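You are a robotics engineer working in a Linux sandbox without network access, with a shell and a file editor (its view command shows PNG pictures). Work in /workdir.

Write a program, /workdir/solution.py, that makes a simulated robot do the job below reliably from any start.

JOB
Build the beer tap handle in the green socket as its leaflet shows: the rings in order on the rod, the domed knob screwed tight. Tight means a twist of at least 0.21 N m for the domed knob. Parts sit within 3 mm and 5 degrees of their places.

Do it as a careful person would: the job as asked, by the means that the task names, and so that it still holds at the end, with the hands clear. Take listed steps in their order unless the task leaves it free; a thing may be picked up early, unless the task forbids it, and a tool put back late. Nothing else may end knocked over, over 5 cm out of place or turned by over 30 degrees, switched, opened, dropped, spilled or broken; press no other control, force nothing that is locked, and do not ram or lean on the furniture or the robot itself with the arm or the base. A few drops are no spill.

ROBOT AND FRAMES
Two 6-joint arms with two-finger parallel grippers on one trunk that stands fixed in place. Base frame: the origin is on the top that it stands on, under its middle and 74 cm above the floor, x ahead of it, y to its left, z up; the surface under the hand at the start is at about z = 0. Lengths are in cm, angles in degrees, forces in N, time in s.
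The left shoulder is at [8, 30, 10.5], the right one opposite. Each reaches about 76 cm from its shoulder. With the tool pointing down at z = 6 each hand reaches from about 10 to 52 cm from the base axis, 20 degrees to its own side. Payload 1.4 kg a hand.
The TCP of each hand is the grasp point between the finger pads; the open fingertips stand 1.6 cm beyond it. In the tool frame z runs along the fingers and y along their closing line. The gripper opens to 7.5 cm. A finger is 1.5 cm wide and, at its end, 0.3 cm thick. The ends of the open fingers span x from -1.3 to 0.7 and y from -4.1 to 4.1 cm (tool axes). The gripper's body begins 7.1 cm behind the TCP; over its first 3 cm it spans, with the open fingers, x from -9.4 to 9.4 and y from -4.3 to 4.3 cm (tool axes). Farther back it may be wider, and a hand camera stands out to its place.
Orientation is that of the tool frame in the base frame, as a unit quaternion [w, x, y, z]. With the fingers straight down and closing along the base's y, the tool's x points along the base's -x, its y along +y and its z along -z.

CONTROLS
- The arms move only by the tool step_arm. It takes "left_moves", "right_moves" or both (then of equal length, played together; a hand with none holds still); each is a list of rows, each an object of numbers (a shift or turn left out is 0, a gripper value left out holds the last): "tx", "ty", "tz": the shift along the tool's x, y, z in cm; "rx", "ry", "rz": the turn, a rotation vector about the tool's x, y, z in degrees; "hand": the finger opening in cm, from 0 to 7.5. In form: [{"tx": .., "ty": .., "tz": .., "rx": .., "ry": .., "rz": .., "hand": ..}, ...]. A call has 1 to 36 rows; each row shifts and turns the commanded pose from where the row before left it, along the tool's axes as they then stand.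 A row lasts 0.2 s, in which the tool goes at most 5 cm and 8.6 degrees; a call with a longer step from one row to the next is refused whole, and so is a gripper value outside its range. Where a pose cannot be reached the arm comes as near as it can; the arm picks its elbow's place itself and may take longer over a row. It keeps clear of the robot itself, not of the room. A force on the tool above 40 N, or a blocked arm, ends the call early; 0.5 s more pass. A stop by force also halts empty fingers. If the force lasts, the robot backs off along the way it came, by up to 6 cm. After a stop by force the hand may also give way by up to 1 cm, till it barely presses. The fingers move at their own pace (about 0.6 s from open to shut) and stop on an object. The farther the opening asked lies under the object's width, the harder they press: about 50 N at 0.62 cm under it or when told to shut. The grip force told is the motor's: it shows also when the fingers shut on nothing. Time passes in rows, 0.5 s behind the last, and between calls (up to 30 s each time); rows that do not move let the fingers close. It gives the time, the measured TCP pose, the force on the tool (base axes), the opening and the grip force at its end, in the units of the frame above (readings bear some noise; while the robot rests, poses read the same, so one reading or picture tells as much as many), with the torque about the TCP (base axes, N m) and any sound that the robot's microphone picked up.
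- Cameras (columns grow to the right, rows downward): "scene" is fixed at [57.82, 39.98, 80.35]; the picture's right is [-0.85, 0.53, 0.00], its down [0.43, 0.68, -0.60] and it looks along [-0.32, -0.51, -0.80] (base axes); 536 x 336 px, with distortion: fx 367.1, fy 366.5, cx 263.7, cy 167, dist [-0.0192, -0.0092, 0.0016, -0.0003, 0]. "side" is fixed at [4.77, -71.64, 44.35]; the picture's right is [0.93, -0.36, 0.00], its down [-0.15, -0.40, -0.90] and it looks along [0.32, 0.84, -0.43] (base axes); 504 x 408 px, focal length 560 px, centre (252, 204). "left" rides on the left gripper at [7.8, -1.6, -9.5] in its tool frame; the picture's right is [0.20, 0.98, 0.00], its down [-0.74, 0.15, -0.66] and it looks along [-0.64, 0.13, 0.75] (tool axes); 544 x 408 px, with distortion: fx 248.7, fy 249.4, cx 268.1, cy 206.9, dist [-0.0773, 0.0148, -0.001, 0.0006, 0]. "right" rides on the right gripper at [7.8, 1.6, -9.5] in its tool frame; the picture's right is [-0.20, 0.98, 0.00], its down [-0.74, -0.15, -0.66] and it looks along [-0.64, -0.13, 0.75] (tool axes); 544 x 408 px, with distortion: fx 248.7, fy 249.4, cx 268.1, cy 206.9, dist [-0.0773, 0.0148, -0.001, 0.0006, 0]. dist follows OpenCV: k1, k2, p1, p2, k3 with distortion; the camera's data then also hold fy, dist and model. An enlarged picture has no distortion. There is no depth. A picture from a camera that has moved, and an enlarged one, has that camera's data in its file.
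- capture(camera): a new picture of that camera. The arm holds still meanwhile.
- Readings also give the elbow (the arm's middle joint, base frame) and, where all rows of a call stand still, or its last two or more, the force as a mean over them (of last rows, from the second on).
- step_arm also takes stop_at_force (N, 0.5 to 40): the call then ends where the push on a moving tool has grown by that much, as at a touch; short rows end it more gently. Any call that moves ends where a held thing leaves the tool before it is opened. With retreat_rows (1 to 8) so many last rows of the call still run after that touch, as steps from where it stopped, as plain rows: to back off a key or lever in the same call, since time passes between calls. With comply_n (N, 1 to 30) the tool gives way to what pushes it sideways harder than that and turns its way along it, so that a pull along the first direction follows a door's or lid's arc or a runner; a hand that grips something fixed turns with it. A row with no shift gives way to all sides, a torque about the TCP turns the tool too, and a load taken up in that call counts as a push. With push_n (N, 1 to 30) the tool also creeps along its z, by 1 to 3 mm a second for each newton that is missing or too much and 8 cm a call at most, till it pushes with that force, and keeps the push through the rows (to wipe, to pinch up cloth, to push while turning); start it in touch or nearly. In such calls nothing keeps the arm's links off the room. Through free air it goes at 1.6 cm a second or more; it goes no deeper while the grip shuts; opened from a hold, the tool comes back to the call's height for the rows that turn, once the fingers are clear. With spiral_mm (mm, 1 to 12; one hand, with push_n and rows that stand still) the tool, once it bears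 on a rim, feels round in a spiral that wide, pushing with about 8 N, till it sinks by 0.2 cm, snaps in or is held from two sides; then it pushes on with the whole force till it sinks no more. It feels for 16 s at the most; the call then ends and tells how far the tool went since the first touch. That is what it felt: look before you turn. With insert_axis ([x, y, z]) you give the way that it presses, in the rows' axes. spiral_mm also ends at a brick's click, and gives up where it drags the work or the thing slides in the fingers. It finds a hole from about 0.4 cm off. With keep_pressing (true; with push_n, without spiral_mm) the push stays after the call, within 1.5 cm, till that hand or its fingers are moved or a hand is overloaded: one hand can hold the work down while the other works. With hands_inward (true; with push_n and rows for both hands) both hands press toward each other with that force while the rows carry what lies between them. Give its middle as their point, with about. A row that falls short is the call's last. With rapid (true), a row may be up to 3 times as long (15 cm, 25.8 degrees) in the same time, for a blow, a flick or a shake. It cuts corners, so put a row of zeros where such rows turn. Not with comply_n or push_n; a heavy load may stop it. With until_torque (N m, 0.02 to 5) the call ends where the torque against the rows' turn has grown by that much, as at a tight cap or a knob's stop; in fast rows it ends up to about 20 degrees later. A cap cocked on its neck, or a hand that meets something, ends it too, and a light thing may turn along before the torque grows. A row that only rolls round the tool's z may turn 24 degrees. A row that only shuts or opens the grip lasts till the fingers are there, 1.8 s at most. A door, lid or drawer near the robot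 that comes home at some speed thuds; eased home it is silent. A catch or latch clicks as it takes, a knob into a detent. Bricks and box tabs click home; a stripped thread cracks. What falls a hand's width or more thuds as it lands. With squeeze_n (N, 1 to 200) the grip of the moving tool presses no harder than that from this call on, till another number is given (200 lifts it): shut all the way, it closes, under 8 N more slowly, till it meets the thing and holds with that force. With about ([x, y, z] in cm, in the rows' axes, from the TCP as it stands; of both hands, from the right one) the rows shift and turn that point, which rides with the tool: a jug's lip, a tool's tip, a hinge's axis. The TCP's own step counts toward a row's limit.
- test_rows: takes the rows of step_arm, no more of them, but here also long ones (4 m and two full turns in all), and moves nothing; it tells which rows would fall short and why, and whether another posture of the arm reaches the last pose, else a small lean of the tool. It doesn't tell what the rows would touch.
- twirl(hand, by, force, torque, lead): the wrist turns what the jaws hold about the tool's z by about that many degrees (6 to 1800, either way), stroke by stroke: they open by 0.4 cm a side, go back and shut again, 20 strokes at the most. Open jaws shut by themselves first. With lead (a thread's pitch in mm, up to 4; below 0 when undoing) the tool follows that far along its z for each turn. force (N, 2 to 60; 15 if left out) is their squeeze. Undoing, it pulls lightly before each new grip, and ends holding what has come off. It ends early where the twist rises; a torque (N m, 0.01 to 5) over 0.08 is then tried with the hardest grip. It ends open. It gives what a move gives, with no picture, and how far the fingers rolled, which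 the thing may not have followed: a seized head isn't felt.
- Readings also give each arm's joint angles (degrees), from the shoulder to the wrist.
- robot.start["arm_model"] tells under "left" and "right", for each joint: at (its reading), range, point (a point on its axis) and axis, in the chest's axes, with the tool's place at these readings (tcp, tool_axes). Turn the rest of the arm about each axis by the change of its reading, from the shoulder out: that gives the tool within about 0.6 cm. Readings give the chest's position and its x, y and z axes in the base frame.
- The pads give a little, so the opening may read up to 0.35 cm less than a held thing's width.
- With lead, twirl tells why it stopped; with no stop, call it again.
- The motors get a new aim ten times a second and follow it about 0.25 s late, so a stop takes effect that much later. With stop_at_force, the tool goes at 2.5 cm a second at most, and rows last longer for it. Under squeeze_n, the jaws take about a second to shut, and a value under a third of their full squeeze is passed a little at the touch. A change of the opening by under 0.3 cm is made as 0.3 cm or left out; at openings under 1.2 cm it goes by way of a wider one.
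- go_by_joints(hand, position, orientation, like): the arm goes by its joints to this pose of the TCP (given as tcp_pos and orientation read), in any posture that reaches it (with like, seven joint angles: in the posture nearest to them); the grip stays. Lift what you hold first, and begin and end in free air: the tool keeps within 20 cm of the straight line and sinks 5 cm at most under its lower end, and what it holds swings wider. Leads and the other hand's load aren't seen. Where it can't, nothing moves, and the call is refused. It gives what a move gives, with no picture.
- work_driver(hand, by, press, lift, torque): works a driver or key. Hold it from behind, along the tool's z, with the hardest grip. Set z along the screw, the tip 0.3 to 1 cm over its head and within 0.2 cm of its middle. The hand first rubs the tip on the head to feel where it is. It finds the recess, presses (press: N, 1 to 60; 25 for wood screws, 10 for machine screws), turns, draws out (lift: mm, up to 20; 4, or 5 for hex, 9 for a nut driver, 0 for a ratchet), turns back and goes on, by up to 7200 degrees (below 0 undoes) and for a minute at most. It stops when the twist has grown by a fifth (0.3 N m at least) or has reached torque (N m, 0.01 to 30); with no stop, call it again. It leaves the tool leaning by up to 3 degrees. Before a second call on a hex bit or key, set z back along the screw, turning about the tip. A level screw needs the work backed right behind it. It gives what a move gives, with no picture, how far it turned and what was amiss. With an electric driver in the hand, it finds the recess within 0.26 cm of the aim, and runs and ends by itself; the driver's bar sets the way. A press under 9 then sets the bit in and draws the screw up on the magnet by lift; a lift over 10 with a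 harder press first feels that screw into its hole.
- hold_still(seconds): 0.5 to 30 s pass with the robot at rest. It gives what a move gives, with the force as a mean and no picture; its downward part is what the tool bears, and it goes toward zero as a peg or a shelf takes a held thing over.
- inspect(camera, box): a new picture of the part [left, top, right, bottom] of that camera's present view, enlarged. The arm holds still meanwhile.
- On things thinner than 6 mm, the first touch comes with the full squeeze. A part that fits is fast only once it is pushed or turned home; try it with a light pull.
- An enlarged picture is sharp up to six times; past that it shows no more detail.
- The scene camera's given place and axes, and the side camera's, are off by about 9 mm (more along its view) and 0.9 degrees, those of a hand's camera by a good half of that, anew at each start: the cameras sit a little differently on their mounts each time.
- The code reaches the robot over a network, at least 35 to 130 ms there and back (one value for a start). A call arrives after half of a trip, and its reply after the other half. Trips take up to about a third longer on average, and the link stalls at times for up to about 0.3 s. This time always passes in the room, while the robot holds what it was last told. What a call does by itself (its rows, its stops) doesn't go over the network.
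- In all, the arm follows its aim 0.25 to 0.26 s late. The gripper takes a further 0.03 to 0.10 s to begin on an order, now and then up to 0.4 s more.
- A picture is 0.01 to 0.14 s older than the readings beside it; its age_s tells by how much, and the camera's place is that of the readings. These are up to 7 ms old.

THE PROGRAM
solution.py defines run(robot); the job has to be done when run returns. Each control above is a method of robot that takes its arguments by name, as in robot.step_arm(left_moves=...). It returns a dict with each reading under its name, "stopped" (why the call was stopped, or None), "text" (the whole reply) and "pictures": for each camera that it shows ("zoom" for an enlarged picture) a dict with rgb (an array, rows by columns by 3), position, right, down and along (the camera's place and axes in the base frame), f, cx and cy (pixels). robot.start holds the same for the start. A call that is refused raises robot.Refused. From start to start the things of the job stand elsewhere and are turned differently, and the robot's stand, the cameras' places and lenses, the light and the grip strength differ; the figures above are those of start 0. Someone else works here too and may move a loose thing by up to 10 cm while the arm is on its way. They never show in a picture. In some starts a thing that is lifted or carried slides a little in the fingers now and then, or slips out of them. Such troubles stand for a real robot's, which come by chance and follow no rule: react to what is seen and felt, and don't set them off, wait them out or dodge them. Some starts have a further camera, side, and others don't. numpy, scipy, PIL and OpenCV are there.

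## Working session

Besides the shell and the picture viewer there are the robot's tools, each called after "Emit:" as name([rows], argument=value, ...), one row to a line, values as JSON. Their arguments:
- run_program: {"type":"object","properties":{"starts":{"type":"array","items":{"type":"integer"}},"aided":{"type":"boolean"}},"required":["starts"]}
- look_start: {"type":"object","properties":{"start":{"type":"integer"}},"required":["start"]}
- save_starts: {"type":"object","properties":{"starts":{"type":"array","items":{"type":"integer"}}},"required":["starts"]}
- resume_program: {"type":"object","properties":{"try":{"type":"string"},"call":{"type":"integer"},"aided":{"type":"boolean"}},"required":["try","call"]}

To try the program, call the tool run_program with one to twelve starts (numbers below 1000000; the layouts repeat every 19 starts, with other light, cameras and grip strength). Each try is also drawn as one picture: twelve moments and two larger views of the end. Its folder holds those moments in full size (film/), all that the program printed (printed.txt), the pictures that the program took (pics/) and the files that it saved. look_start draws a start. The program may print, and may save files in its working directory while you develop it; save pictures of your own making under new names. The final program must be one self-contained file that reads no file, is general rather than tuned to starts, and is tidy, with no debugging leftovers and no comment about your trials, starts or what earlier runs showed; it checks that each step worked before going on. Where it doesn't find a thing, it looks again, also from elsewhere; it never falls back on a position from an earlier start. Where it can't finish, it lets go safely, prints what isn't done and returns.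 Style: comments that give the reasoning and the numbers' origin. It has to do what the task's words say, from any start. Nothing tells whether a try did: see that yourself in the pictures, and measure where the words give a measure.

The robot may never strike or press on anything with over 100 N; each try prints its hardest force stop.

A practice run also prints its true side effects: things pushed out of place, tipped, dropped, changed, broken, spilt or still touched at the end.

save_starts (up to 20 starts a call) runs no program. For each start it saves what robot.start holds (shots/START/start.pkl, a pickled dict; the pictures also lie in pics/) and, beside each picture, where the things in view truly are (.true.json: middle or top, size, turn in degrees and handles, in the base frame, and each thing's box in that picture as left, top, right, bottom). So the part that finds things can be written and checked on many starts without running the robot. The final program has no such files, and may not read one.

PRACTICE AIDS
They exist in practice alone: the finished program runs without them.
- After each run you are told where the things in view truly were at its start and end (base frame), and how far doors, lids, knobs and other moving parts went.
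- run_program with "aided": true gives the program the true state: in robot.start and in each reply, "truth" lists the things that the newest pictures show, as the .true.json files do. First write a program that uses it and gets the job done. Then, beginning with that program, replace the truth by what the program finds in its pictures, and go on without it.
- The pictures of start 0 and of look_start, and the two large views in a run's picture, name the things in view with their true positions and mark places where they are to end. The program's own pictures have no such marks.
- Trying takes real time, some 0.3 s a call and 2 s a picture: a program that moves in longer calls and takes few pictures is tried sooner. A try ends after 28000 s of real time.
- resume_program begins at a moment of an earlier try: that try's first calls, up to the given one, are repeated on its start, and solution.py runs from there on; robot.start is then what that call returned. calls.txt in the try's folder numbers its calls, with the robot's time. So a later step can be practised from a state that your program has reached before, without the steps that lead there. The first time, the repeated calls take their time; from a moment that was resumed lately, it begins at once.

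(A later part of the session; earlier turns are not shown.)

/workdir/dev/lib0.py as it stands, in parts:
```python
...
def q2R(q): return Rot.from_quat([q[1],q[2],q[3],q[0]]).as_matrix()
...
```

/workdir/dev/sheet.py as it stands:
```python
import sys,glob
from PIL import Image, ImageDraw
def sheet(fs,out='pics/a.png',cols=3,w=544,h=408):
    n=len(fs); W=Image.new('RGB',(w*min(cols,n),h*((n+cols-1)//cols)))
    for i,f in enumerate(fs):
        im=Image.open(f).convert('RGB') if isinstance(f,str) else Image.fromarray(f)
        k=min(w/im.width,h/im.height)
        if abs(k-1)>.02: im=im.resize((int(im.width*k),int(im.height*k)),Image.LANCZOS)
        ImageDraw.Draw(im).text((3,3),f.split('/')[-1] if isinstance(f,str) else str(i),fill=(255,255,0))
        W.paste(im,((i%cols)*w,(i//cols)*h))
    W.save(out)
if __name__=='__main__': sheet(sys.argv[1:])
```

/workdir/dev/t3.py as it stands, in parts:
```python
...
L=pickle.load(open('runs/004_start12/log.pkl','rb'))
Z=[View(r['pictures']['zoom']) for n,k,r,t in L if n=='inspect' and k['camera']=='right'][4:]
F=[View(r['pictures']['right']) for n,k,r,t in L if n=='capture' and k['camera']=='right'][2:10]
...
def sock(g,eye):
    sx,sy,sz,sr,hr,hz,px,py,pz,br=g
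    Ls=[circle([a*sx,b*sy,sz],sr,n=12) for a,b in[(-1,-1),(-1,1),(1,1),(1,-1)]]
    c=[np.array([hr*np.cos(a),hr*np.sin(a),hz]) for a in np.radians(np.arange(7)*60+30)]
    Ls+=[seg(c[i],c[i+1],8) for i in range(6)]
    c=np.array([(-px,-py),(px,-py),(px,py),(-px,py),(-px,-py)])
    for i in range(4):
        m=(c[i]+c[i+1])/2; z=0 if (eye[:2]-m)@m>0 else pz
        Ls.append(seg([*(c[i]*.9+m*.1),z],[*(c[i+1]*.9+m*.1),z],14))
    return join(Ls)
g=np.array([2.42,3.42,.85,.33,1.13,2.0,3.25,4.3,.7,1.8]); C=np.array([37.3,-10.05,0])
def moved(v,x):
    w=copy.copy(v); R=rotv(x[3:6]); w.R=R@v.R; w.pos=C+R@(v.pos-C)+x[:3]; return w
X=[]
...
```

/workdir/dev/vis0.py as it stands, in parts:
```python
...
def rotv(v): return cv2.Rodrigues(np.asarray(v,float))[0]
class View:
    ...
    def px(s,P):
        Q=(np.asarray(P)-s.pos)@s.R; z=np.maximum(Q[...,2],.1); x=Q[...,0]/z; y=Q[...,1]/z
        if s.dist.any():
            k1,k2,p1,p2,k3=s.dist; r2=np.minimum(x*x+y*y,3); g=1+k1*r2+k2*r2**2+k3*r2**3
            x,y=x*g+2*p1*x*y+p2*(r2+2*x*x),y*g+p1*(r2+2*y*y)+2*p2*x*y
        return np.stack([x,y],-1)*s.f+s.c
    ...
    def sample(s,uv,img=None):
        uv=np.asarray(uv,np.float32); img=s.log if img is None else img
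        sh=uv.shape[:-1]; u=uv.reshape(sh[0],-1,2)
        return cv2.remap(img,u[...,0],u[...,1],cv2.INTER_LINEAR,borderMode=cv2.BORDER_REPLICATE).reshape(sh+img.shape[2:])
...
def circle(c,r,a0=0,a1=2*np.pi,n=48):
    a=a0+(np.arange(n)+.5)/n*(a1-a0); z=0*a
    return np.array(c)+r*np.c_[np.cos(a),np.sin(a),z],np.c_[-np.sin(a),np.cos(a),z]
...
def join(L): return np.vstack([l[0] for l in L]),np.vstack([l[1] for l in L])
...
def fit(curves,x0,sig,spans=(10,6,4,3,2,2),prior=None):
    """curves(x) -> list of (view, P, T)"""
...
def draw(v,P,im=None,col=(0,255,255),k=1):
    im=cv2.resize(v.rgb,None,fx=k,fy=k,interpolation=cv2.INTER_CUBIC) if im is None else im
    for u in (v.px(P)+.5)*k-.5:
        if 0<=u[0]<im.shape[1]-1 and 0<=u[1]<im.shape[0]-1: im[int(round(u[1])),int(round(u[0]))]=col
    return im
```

View /workdir/pics/a.png

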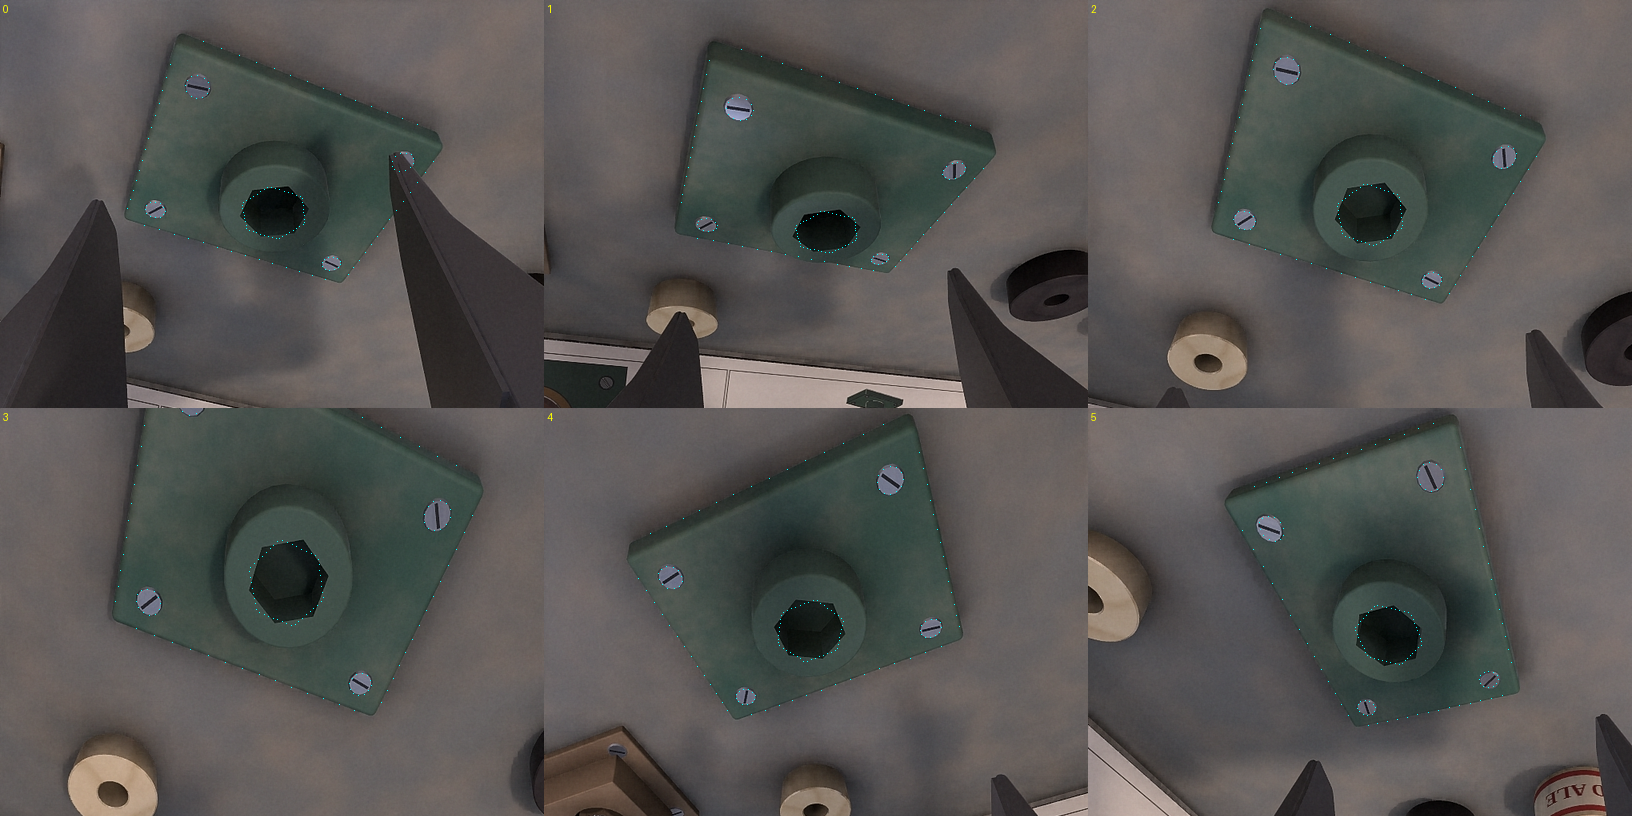

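```bash
cd /workdir; cat > dev/t3b.py <<'E'
src=open('dev/t3.py').read()
src=src.replace("np.radians(np.arange(7)*60+30)","np.radians(np.arange(7)*60)+br").replace("[2.42,3.42,.85,.33,1.13,2.0,3.25,4.3,.7,1.8]","[2.42,3.4,1.03,.35,1.1,2.4,3.3,4.3,1.0,-.3]")
exec(src)
print(np.degrees(x[9]))
T={t['name']:t for t in L[0][2]['truth']}
names=['brown foot ring','pale ring','red cone ring','black ring','label barrel','oak shoulder ring']
G0=np.array([[1.25,1.45,2.2],[1.45,1.6,1.6],[1.6,1.95,2.4],[1.95,2.1,1.5],[2.1,2.1,3],[2.1,1.6,1.6]])
g=x[:10].copy(); X0=x[10:]
def curves2(x):
    out=[]; gg=g*x[3]; gg[9]=g[9]; CC=C+[x[0],x[1],0]; Rr=rotv([0,0,x[2]])
    for k,i in enumerate(use):
        xx=x[4+6*k:10+6*k]
        w=moved(Z[i],xx); P,T_=sock(gg,w.pos-CC); out.append((w,P@Rr.T+CC,T_))
        for w in (w,moved(F[i],xx)):
            Ls=[]
            for nm,gr in zip(names,G0):
                c=np.array(T[nm]['centre'])*[1,1,0]; u=w.px(c)
                Ls.append(tuple(a+b for a,b in zip(join([circle([0,0,gr[2]],gr[1],n=24),circle([0,0,gr[2]],.55,n=12)]),(c,0))))
            out.append((w,*join(Ls)))
    return out
X0=X0.reshape(-1,6)+[.0,0,0,0,0,0]
x,info=fit(curves2,np.r_[0,0,0,1,X0.ravel()],np.r_[1,1,.1,.1,([.5]*3+[.1]*3)*len(use)],spans=(8,8,8,6,6,4,3,2,2,2))
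print(C+[x[0],x[1],0],np.degrees(x[2]),x[3].round(4),np.round(g*x[3],3).tolist()); X=x[4:].reshape(-1,6); print(np.c_[X[:,:3],np.degrees(X[:,3:])])
sheet([draw(*c[:2]) for c in curves2(x)][2::3][:6])
E
python3 dev/t3b.py
```

```text
[2.437, 3.412, 0.979, 0.346, 1.088, 2.292, 3.365, 4.342, 0.862, -0.0] 0.8853383458646616
[[ 0.08  0.12  0.06 -0.43 -1.96  0.96]
 [-0.2  -0.16  0.17 -0.91 -1.69  0.48]
 [ 0.1  -0.07  0.04 -0.76 -1.78  0.72]
 [ 0.29 -0.14 -0.21 -0.95 -1.7   0.65]
 [ 0.03 -0.01  0.   -0.52 -1.2   0.85]
 [ 0.13 -0.07  0.16 -0.33 -2.14  0.69]
 [ 0.29  0.16  0.01 -0.77 -1.69  0.96]]
-0.009065061676419203
[37.59 -9.97  0.  ] 0.0020288632496081914 1.0327 [2.517, 3.524, 1.011, 0.358, 1.124, 2.367, 3.475, 4.484, 0.89, -0.0]
[[ 0.06  0.06  0.55 -0.43 -1.99  0.99]
 [-0.27 -0.25  0.56 -0.85 -1.86  0.52]
 [ 0.06 -0.14  0.68 -0.6  -1.79  0.8 ]
 [ 0.29 -0.18  0.6  -0.86 -1.71  0.66]
 [-0.04  0.18  0.61 -0.82 -1.29  0.66]
 [ 0.26 -0.25  0.68 -0.22 -2.17  0.8 ]
 [ 0.06  0.08  0.68 -0.69 -1.69  0.99]]
```

View /workdir/pics/a.png

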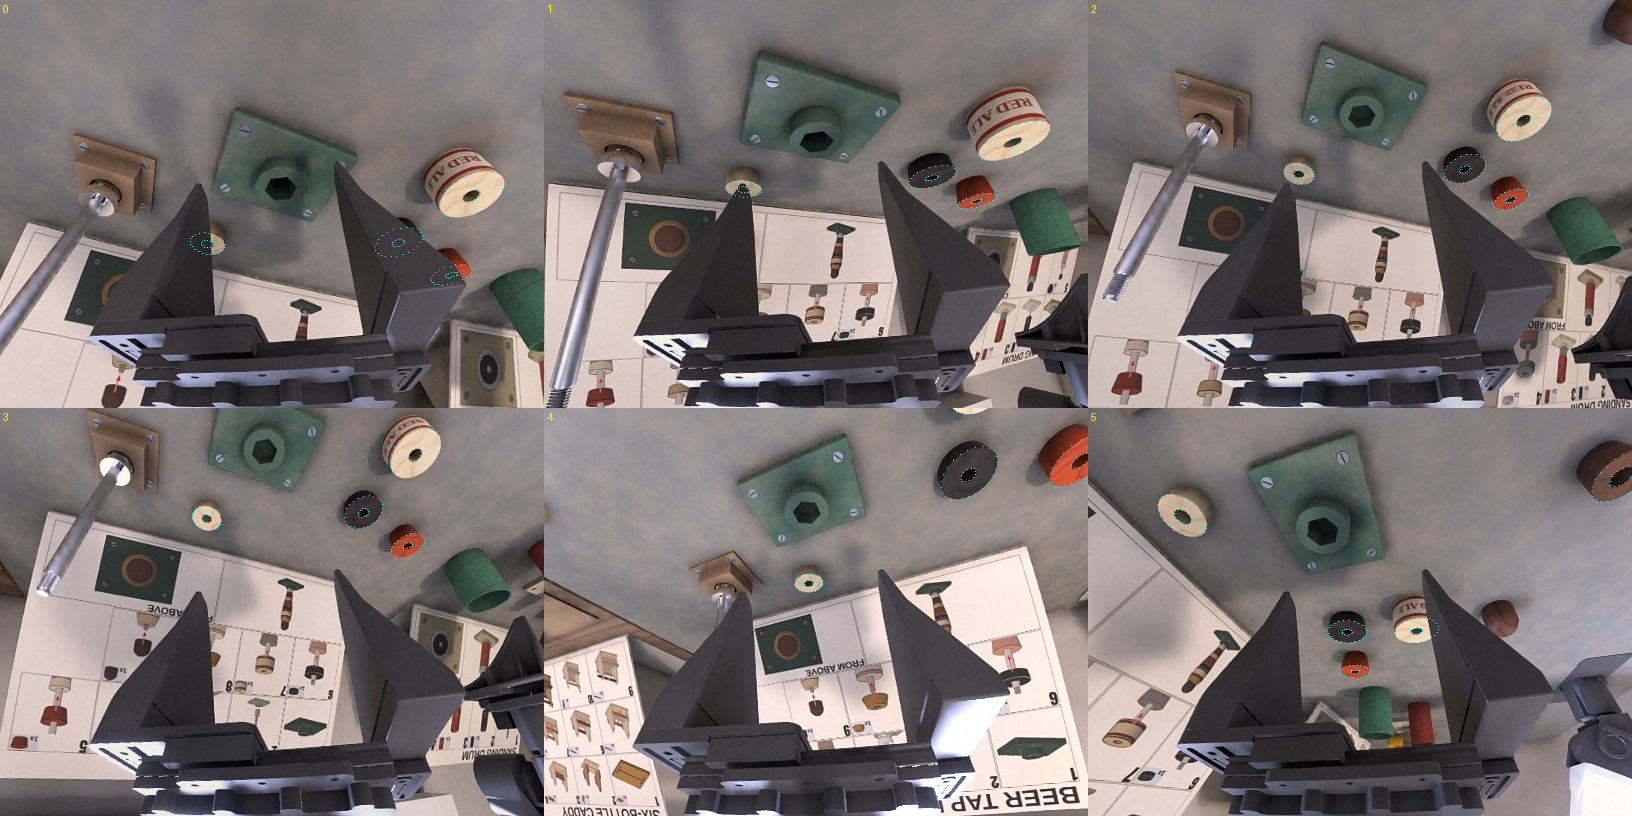

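```bash
cd /workdir; cat > dev/t4.py <<'E'
exec(open('dev/lib0.py').read()); exec(open('dev/kin.py').read()); exec(open('dev/vis0.py').read()); from sheet import sheet
ims=[]
for s in [0,1,2,3,4,5,6,7,8,9,10,11]:
    d=pickle.load(open(f'shots/{s}/start.pkl','rb'))
    for h in ('right',):
        p=d['pictures'][h]; v=View(p); R=q2R(d[h+'_orientation']); t=np.array(d[h+'_tcp_pos'])
        print(s,h,R.T@(v.pos-t),np.round(R.T@v.R[:,2],3).tolist(),p['f'],p['cx'],p['cy'],p['dist'])
        P=np.array([[x,y*3.75,1.6] for x in(-1.3,-.3,.7) for y in(-1,1)])@R.T+t
        im=draw(v,P,k=1)
        ims.append(im)
sheet(ims,cols=4,w=408,h=306)
E
python3 dev/t4.py
```

```text
0 right [ 7.82  1.56 -9.41] [-0.644, -0.133, 0.754] 248.7 268.1 206.9 [-0.08  0.01 -0.    0.    0.  ]
1 right [ 7.77  1.55 -9.4 ] [-0.644, -0.136, 0.753] 248.7 268.1 206.9 [-0.08  0.01 -0.    0.    0.  ]
2 right [ 7.74  1.56 -9.42] [-0.642, -0.132, 0.755] 248.7 268.1 206.9 [-0.08  0.01 -0.    0.    0.  ]
3 right [ 7.71  1.51 -9.43] [-0.643, -0.132, 0.755] 248.7 268.1 206.9 [-0.08  0.01 -0.    0.    0.  ]
4 right [ 7.79  1.69 -9.41] [-0.643, -0.133, 0.754] 248.7 268.1 206.9 [-0.08  0.01 -0.    0.    0.  ]
5 right [ 7.84  1.63 -9.42] [-0.644, -0.134, 0.753] 248.7 268.1 206.9 [-0.08  0.01 -0.    0.    0.  ]
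6 right [ 7.82  1.57 -9.41] [-0.643, -0.136, 0.754] 248.7 268.1 206.9 [-0.08  0.01 -0.    0.    0.  ]
7 right [ 7.8   1.67 -9.42] [-0.645, -0.134, 0.752] 248.7 268.1 206.9 [-0.08  0.01 -0.    0.    0.  ]
8 right [ 7.73  1.7  -9.43] [-0.643, -0.135, 0.754] 248.7 268.1 206.9 [-0.08  0.01 -0.    0.    0.  ]
9 right [ 7.82  1.55 -9.4 ] [-0.643, -0.135, 0.754] 248.7 268.1 206.9 [-0.08  0.01 -0.    0.    0.  ]
10 right [ 7.73  1.66 -9.43] [-0.642, -0.132, 0.755] 248.7 268.1 206.9 [-0.08  0.01 -0.    0.    0.  ]
11 right [ 7.83  1.61 -9.42] [-0.644, -0.132, 0.754] 248.7 268.1 206.9 [-0.08  0.01 -0.    0.    0.  ]
```

View /workdir/pics/a.png

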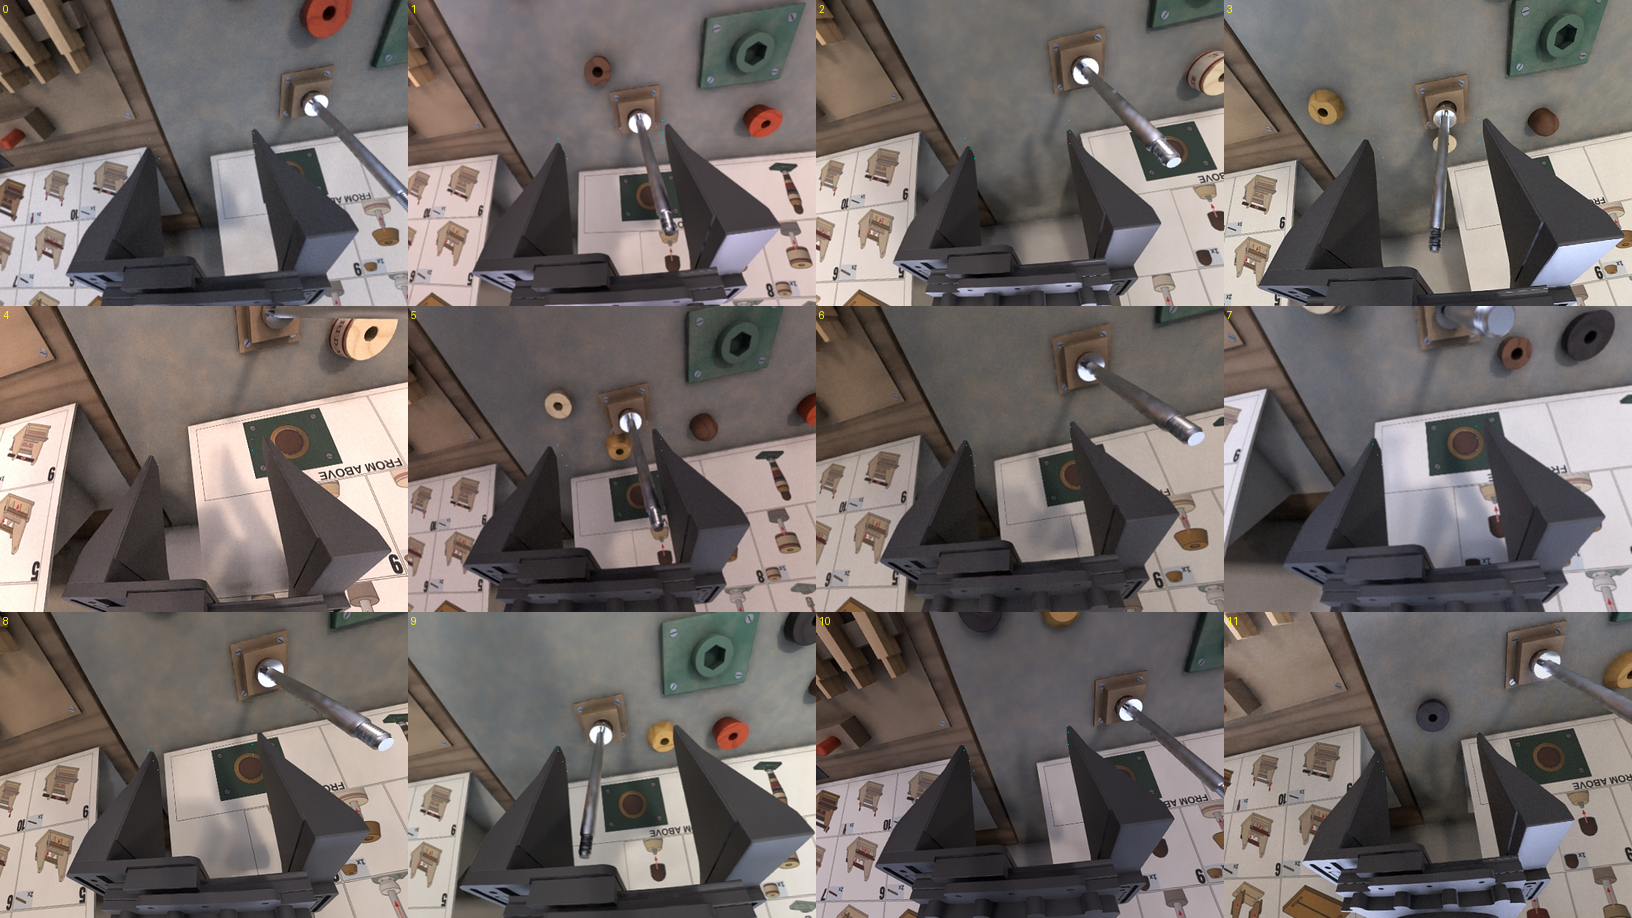

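```bash
cd /workdir; cat > dev/t5.py <<'E'
exec(open('dev/lib0.py').read()); exec(open('dev/kin.py').read()); exec(open('dev/vis0.py').read()); from sheet import sheet
L=pickle.load(open('runs/004_start12/log.pkl','rb'))
ims=[]
for n,k,r,t in L:
    if 'right_tcp_pos' in r: last=r
    if n=='inspect' and k['camera']=='side':
        v=View(r['pictures']['zoom']); R=q2R(last['right_orientation']); p=np.array(last['right_tcp_pos']); w=last['right_gripper_width']
        eye=R.T@(v.pos-p); print(eye,w)
        # rectify on a tool plane, 1 cm grid
        s=28
        if abs(eye[1])>abs(eye[0]):
            a,b=np.meshgrid(np.arange(-11*s,11*s)/s,np.arange(-17*s,4*s)/s); P=np.stack([a,0*a+np.sign(eye[1])*(w/2+.3),b],-1); a0=-11
        else:
            a,b=np.meshgrid(np.arange(-11*s,11*s)/s,np.arange(-17*s,4*s)/s); P=np.stack([0*a+.7,a,b],-1)
        im=v.sample(v.px(P@R.T+p),v.rgb).copy(); im=np.clip(im*1.6,0,255).astype(np.uint8)
        im[::s,::4]=(255,255,0); im[::4,::s]=(255,255,0); im[17*s]=(255,0,0); im[:,11*s]=(255,0,0)
        ims.append(im)
sheet(ims[:4],cols=2,w=616,h=588)
E
python3 dev/t5.py
```

```text
[ 20.17 -68.23 -29.38] 7.51
[ 19.52 -68.34 -29.56] 0.99
[ 68.66  18.18 -29.47] 4.01
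[ 68.66  18.18 -29.47] 4.01
[-67.62 -21.03 -29.69] 4.01
```

View /workdir/pics/a.png

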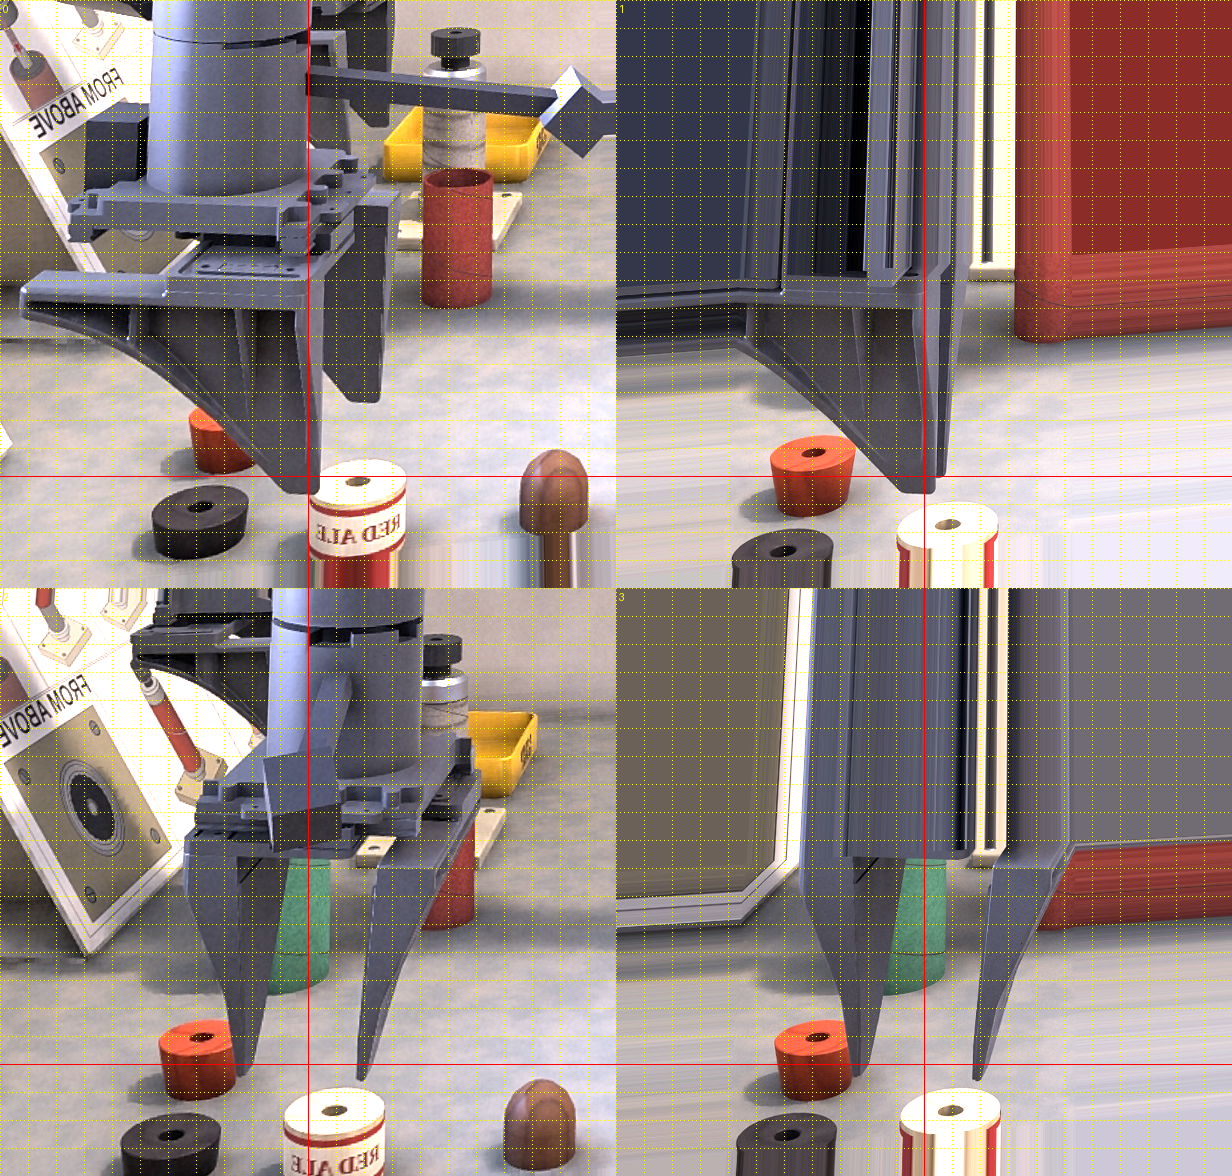

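```bash
cd /workdir
cat > dev/core1.py <<'E'
import numpy as np, pickle, time
from scipy.spatial.transform import Rotation
np.set_printoptions(precision=2,suppress=True,linewidth=170)
UP=np.array([0.,0,1])
def rot(v): return Rotation.from_rotvec(v).as_matrix()
def rotvec(R): return Rotation.from_matrix(R).as_rotvec()
def aim(yaw,tilt):
    return rot(UP*np.radians(yaw))@rot([0,-np.radians(tilt),0])@np.diag([-1.,1,-1])
class Chain:
    def __init__(s,start,hand):
        m=start['arm_model'][hand]; c=np.array(start['chest position']); A=np.array(start['chest axes']).T
        s.used=[i for i,(lo,hi) in enumerate(m['range']) if hi>lo]
        s.q0=np.radians(m['at'])[s.used]; s.lo,s.hi=np.radians(m['range'])[s.used].T
        s.pt=np.array(m['point'])[s.used]@A.T+c
        ax=np.array(m['axis'])[s.used]@A.T; s.ax=ax/np.linalg.norm(ax,axis=1)[:,None]
        s.p0=A@np.array(m['tcp'])+c
        s.R0=Rotation.from_matrix(A@np.array(m['tool_axes']).T).as_matrix()
    def fk(s,q):
        q=np.atleast_2d(q); n=len(q)
        turns=rot((s.ax*(q-s.q0)[:,:,None]).reshape(-1,3)).reshape(n,6,3,3)
        R=np.tile(np.eye(3),(n,1,1)); t=np.zeros((n,3)); A=np.empty((n,6,3)); P=np.empty((n,6,3))
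        for i in range(6):
            A[:,i]=R@s.ax[i]; P[:,i]=R@s.pt[i]+t
            R=R@turns[:,i]; t=P[:,i]-R@s.pt[i]
        return R@s.p0+t,R@s.R0,A,P
    def ik(s,p,R,q=None):
        p=np.atleast_2d(p); R=np.broadcast_to(R,(len(p),3,3))
        if q is None:
            q=np.tile(s.q0,(len(p),1)); w=p+R@[-4.4,0,-16.5]-s.pt[0]
            az=np.arctan2(w[:,1],w[:,0]); q[:,0]=az*s.ax[0,2]
            d=np.arctan2(-R[:,0,1],R[:,1,1])-az; q[:,5]=((d+np.pi)%(2*np.pi)-np.pi)*s.ax[5,2]
        q=np.array(np.broadcast_to(q,(len(p),6)))
        for it in range(30):
            pp,RR,A,P=s.fk(q)
            e=np.c_[p-pp,20*rotvec(R@RR.transpose(0,2,1))]
            if np.abs(e).max()<1e-3: break
            J=np.concatenate([np.cross(A,pp[:,None]-P),20*A],2)
            d=np.linalg.solve(J@J.transpose(0,2,1)+.2*np.eye(6),J@e[:,:,None])[:,:,0]
            q+=d*np.minimum(1,.4/(np.abs(d).max(1,keepdims=True)+1e-9))
        slack=np.degrees(np.minimum(q-s.lo,s.hi-q).min(1))
        return q,np.where(np.abs(e).max(1)<.02,slack,-99)
def grid(xs,ys,zs): return np.stack(np.meshgrid(xs,ys,zs),-1).reshape(-1,3)
def hand_points(side,w):
    P=[]
    for z,back,thick in[(1.6,-.8,.3),(.5,-1.7,.5),(-1,-3,.9),(-2.5,-4.4,1.4),(-4,-6.6,1.9),(-5.5,-9.8,2.3),(-6.6,-9.8,2.3)]:
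        P.append(grid(np.linspace(back,.6,int((.6-back)/1.5)+2),[-w/2-thick,-w/2,w/2,w/2+thick],[z]))
    P.append(grid(np.linspace(-9.4,.8,8),np.linspace(-4.5,4.5,7),[-7.1,-9.8]))
    P.append(grid([-1.5,0,1.5],[-1.4,1.4],[-1.5,0,1.5])+[8.6,1.8*side,-10.4])
    P.append(np.linspace([-1.5,0,-13],[8,1.7*side,-11],8))
    return np.vstack(P)
def clearance(chain,side,q,w,posts,board):
    p,R,A,J=chain.fk(q); H=hand_points(side,w)
    pts=p[:,None]+H@R.transpose(0,2,1)
    t=np.linspace(0,1,9)[:,None]
    balls=np.concatenate([p[:,None]+np.array([[-4.4,0,z] for z in(-12,-15,-18)])@R.transpose(0,2,1),J[:,4:5],J[:,2:3]+t*(J[:,3:4]-J[:,2:3])],1)
    pts=np.concatenate([pts,balls],1); rad=np.r_[np.zeros(len(H)),np.full(balls.shape[1],4.2)]
    d=pts[:,:,2]+1.5
    for x,y,r,h in posts:
        a=np.hypot(pts[:,:,0]-x,pts[:,:,1]-y)-r; b=pts[:,:,2]-h
        d=np.minimum(d,np.hypot(np.maximum(a,0),np.maximum(b,0))+np.minimum(np.maximum(a,b),0))
    d=np.minimum(d,(board-pts[:,:,0])*.87+pts[:,:,2]*.5)
    return (d-rad).min(1)
LOG=[]
class Arm:
    def __init__(s,robot,name):
        s.robot=robot; s.name=name; s.side=1 if name=='right' else -1; s.chain=Chain(robot.start,name); s.take(robot.start); s.cmd=s.q.copy()
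    def take(s,r):
        w,x,y,z=r[s.name+'_orientation']; s.last=r
        s.q=s.chain.ik(r[s.name+'_tcp_pos'],Rotation.from_quat([x,y,z,w]).as_matrix(),np.radians(r[s.name+'_joint angles'])[s.chain.used])[0][0]
    def play(s,Q,hand=None,**k):
        p,R,_,_=s.chain.fk(np.vstack([s.cmd,Q])); Rt=R[:-1].transpose(0,2,1)
        d=np.c_[(Rt@np.diff(p,axis=0)[:,:,None])[:,:,0],np.degrees(rotvec(Rt@R[1:]))]
        rows=[dict(zip(('tx','ty','tz','rx','ry','rz'),map(float,r))) for r in d]
        if hand is not None: rows[0]['hand']=hand
        for i in range(0,len(rows),36):
            r=s.robot.step_arm(**{s.name+'_moves':rows[i:i+36]},**k)
        q0=s.q; s.take(r); s.cmd=np.array(Q[-1]); LOG.append(('move',s.name,q0,s.cmd,s.q,r[s.name+'_wrist_force'],r['text']))
        if r['stopped'] or 'reach' in r['text']: print('!!',r['stopped'],r['text'][-400:])
        return r
    def rows(s,way):
        Q=[]
        for a,b in zip(way[:-1],way[1:]):
            p,R,_,_=s.chain.fk(np.linspace(a,b,21))
            n=max(np.linalg.norm(np.diff(p,axis=0),axis=1).max()*20/3.5,np.degrees(np.linalg.norm(rotvec(R[:-1].transpose(0,2,1)@R[1:]),axis=1).max())*20/7)
            Q+=list(np.linspace(a,b,int(n)+2)[1:])
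        return np.array(Q)
    def plan(s,goal,posts,board,w=7.5,need=1.5):
        rng=np.random.default_rng(0); ends=np.array([s.cmd,goal]); p,R,_,_=s.chain.fk(ends)
        need=min(need,clearance(s.chain,s.side,ends,w,posts,board).min()-.3)
        def ok(a,b): return clearance(s.chain,s.side,np.linspace(a,b,int(np.abs(a-b).max()/.03)+3),w,posts,board).min()>need
        if ok(*ends): return list(ends)
        for k in range(150):
            up=p.copy(); up[:,2]=rng.uniform(np.minimum(p[:,2],23),24); up[:,:2]+=rng.normal(0,min(k/10,6),(2,2))
            yaw=np.degrees(np.arctan2(-R[:,0,1],R[:,1,1]))
            v,sl=s.chain.ik(up,np.array([aim(y,28) for y in yaw]))
            if sl.min()>3 and ok(ends[0],v[0]) and ok(v[1],ends[1]) and ok(*v): return [ends[0],v[0],v[1],ends[1]]
E
cat > dev/exp3.py <<'E'
def run(robot):
    st=robot.start; rng=np.random.default_rng(1); t0=time.process_time()
    T={t['name']:t for t in st['truth']}; rod=np.round(np.array(T['core rod']['centre'])-[3,3,0],-0); rod=np.round(rod/5)*5+[3,3,0]; S=np.array([rod[0]-5.5,rod[1]+12,0])
    posts=[(*t['centre'][:2],t['size'][0]/2,t['foot_top_z'][1]) for t in st['truth'] if t['size'][0]<6]+[(S[0],S[1],5.7,2.4),(0,0,6,60),(6,30,6,14),(6,-30,6,14)]
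    board=S[0]+12.5
    arms=[Arm(robot,n) for n in('right','left')]
    LOG.append(('start',{k:v for k,v in st.items()},S))
    def snap(a,box,tag):
        r=robot.inspect(camera=a.name,box=box) if box else robot.capture(camera=a.name)
        LOG.append(('pic',a.name,tag,a.q,a.last[a.name+'_gripper_width'],list(r['pictures'].values())[0]))
    for a in arms:
        p,R,_,_=a.chain.fk(a.q); t=np.linspace(0,1,7)[1:]
        Q,sl=a.chain.ik(p+t[:,None]*[0,0,8.5],np.array([aim(0,22*k) for k in t]),a.q); print(sl); a.play(Q)
    for a in arms:
        n=1500; base=a.chain.pt[0]; az=np.degrees(np.arctan2(S[1]-base[1],S[0]-base[0]))
        p=S+rng.uniform([-16,-14,4],[8,22,22],(n,3)); R=np.array([aim(az+y,t) for y,t in zip(rng.uniform(-70,70,n),rng.uniform(5,32,n))])
        q,sl=a.chain.ik(p,R); pic=st['pictures'][a.name]; p0,R0,_,_=a.chain.fk(a.chain.q0)
        mp=R0[0].T@(pic['position']-p0[0]); mR=R0[0].T@np.array([pic['right'],pic['down'],pic['along']]).T
        c=(((S+[0,0,1]-(p+R@mp))[:,None])@(R@mR))[:,0]; uv=c[:,:2]/c[:,2:]*249+[268,207]; half=6.5/c[:,2]*249
        good=(sl>6)&(uv[:,1]>half*.9)&(uv[:,1]<185-half*.3)&(np.abs(uv[:,0]-268)<170)&(clearance(a.chain,a.side,q,7.5,posts,board)>3)
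        idx=np.nonzero(good)[0][:14 if a.side>0 else 6]; print(a.name,good.sum())
        idx=idx[np.argsort(q[idx,5])]
        for j,i in enumerate(idx):
            way=a.plan(q[i],posts,board)
            if way is None: print('no way'); continue
            a.play(a.rows(way))
            h=max(half[i],40); u,v=uv[i]; snap(a,[int(max(0,u-1.33*h)),int(max(0,v-h)),int(min(544,u+1.33*h)),int(v+h)],'socket')
            if j==2:
                for w in(7.5,4,1.5):
                    a.play([a.cmd]*4,hand=w); snap(a,[160,120,400,300],'fingers')
                snap(a,None,'raw'); a.play([a.cmd]*4,hand=7.5)
            if j in(4,8) and a.side>0:
                for k in range(20): a.play([a.cmd+rng.normal(0,.008,6)])
        p,R,_,_=a.chain.fk(a.chain.q0); g=a.chain.ik([28,-32*a.side,22],aim(0,25))[0][0]
        way=a.plan(g,posts,board)
        if way: a.play(a.rows(way))
    print('cpu',time.process_time()-t0)
    pickle.dump(LOG,open('log.pkl','wb'))
E
cat dev/core1.py dev/exp3.py > solution.py
```

```text
(no output)
```

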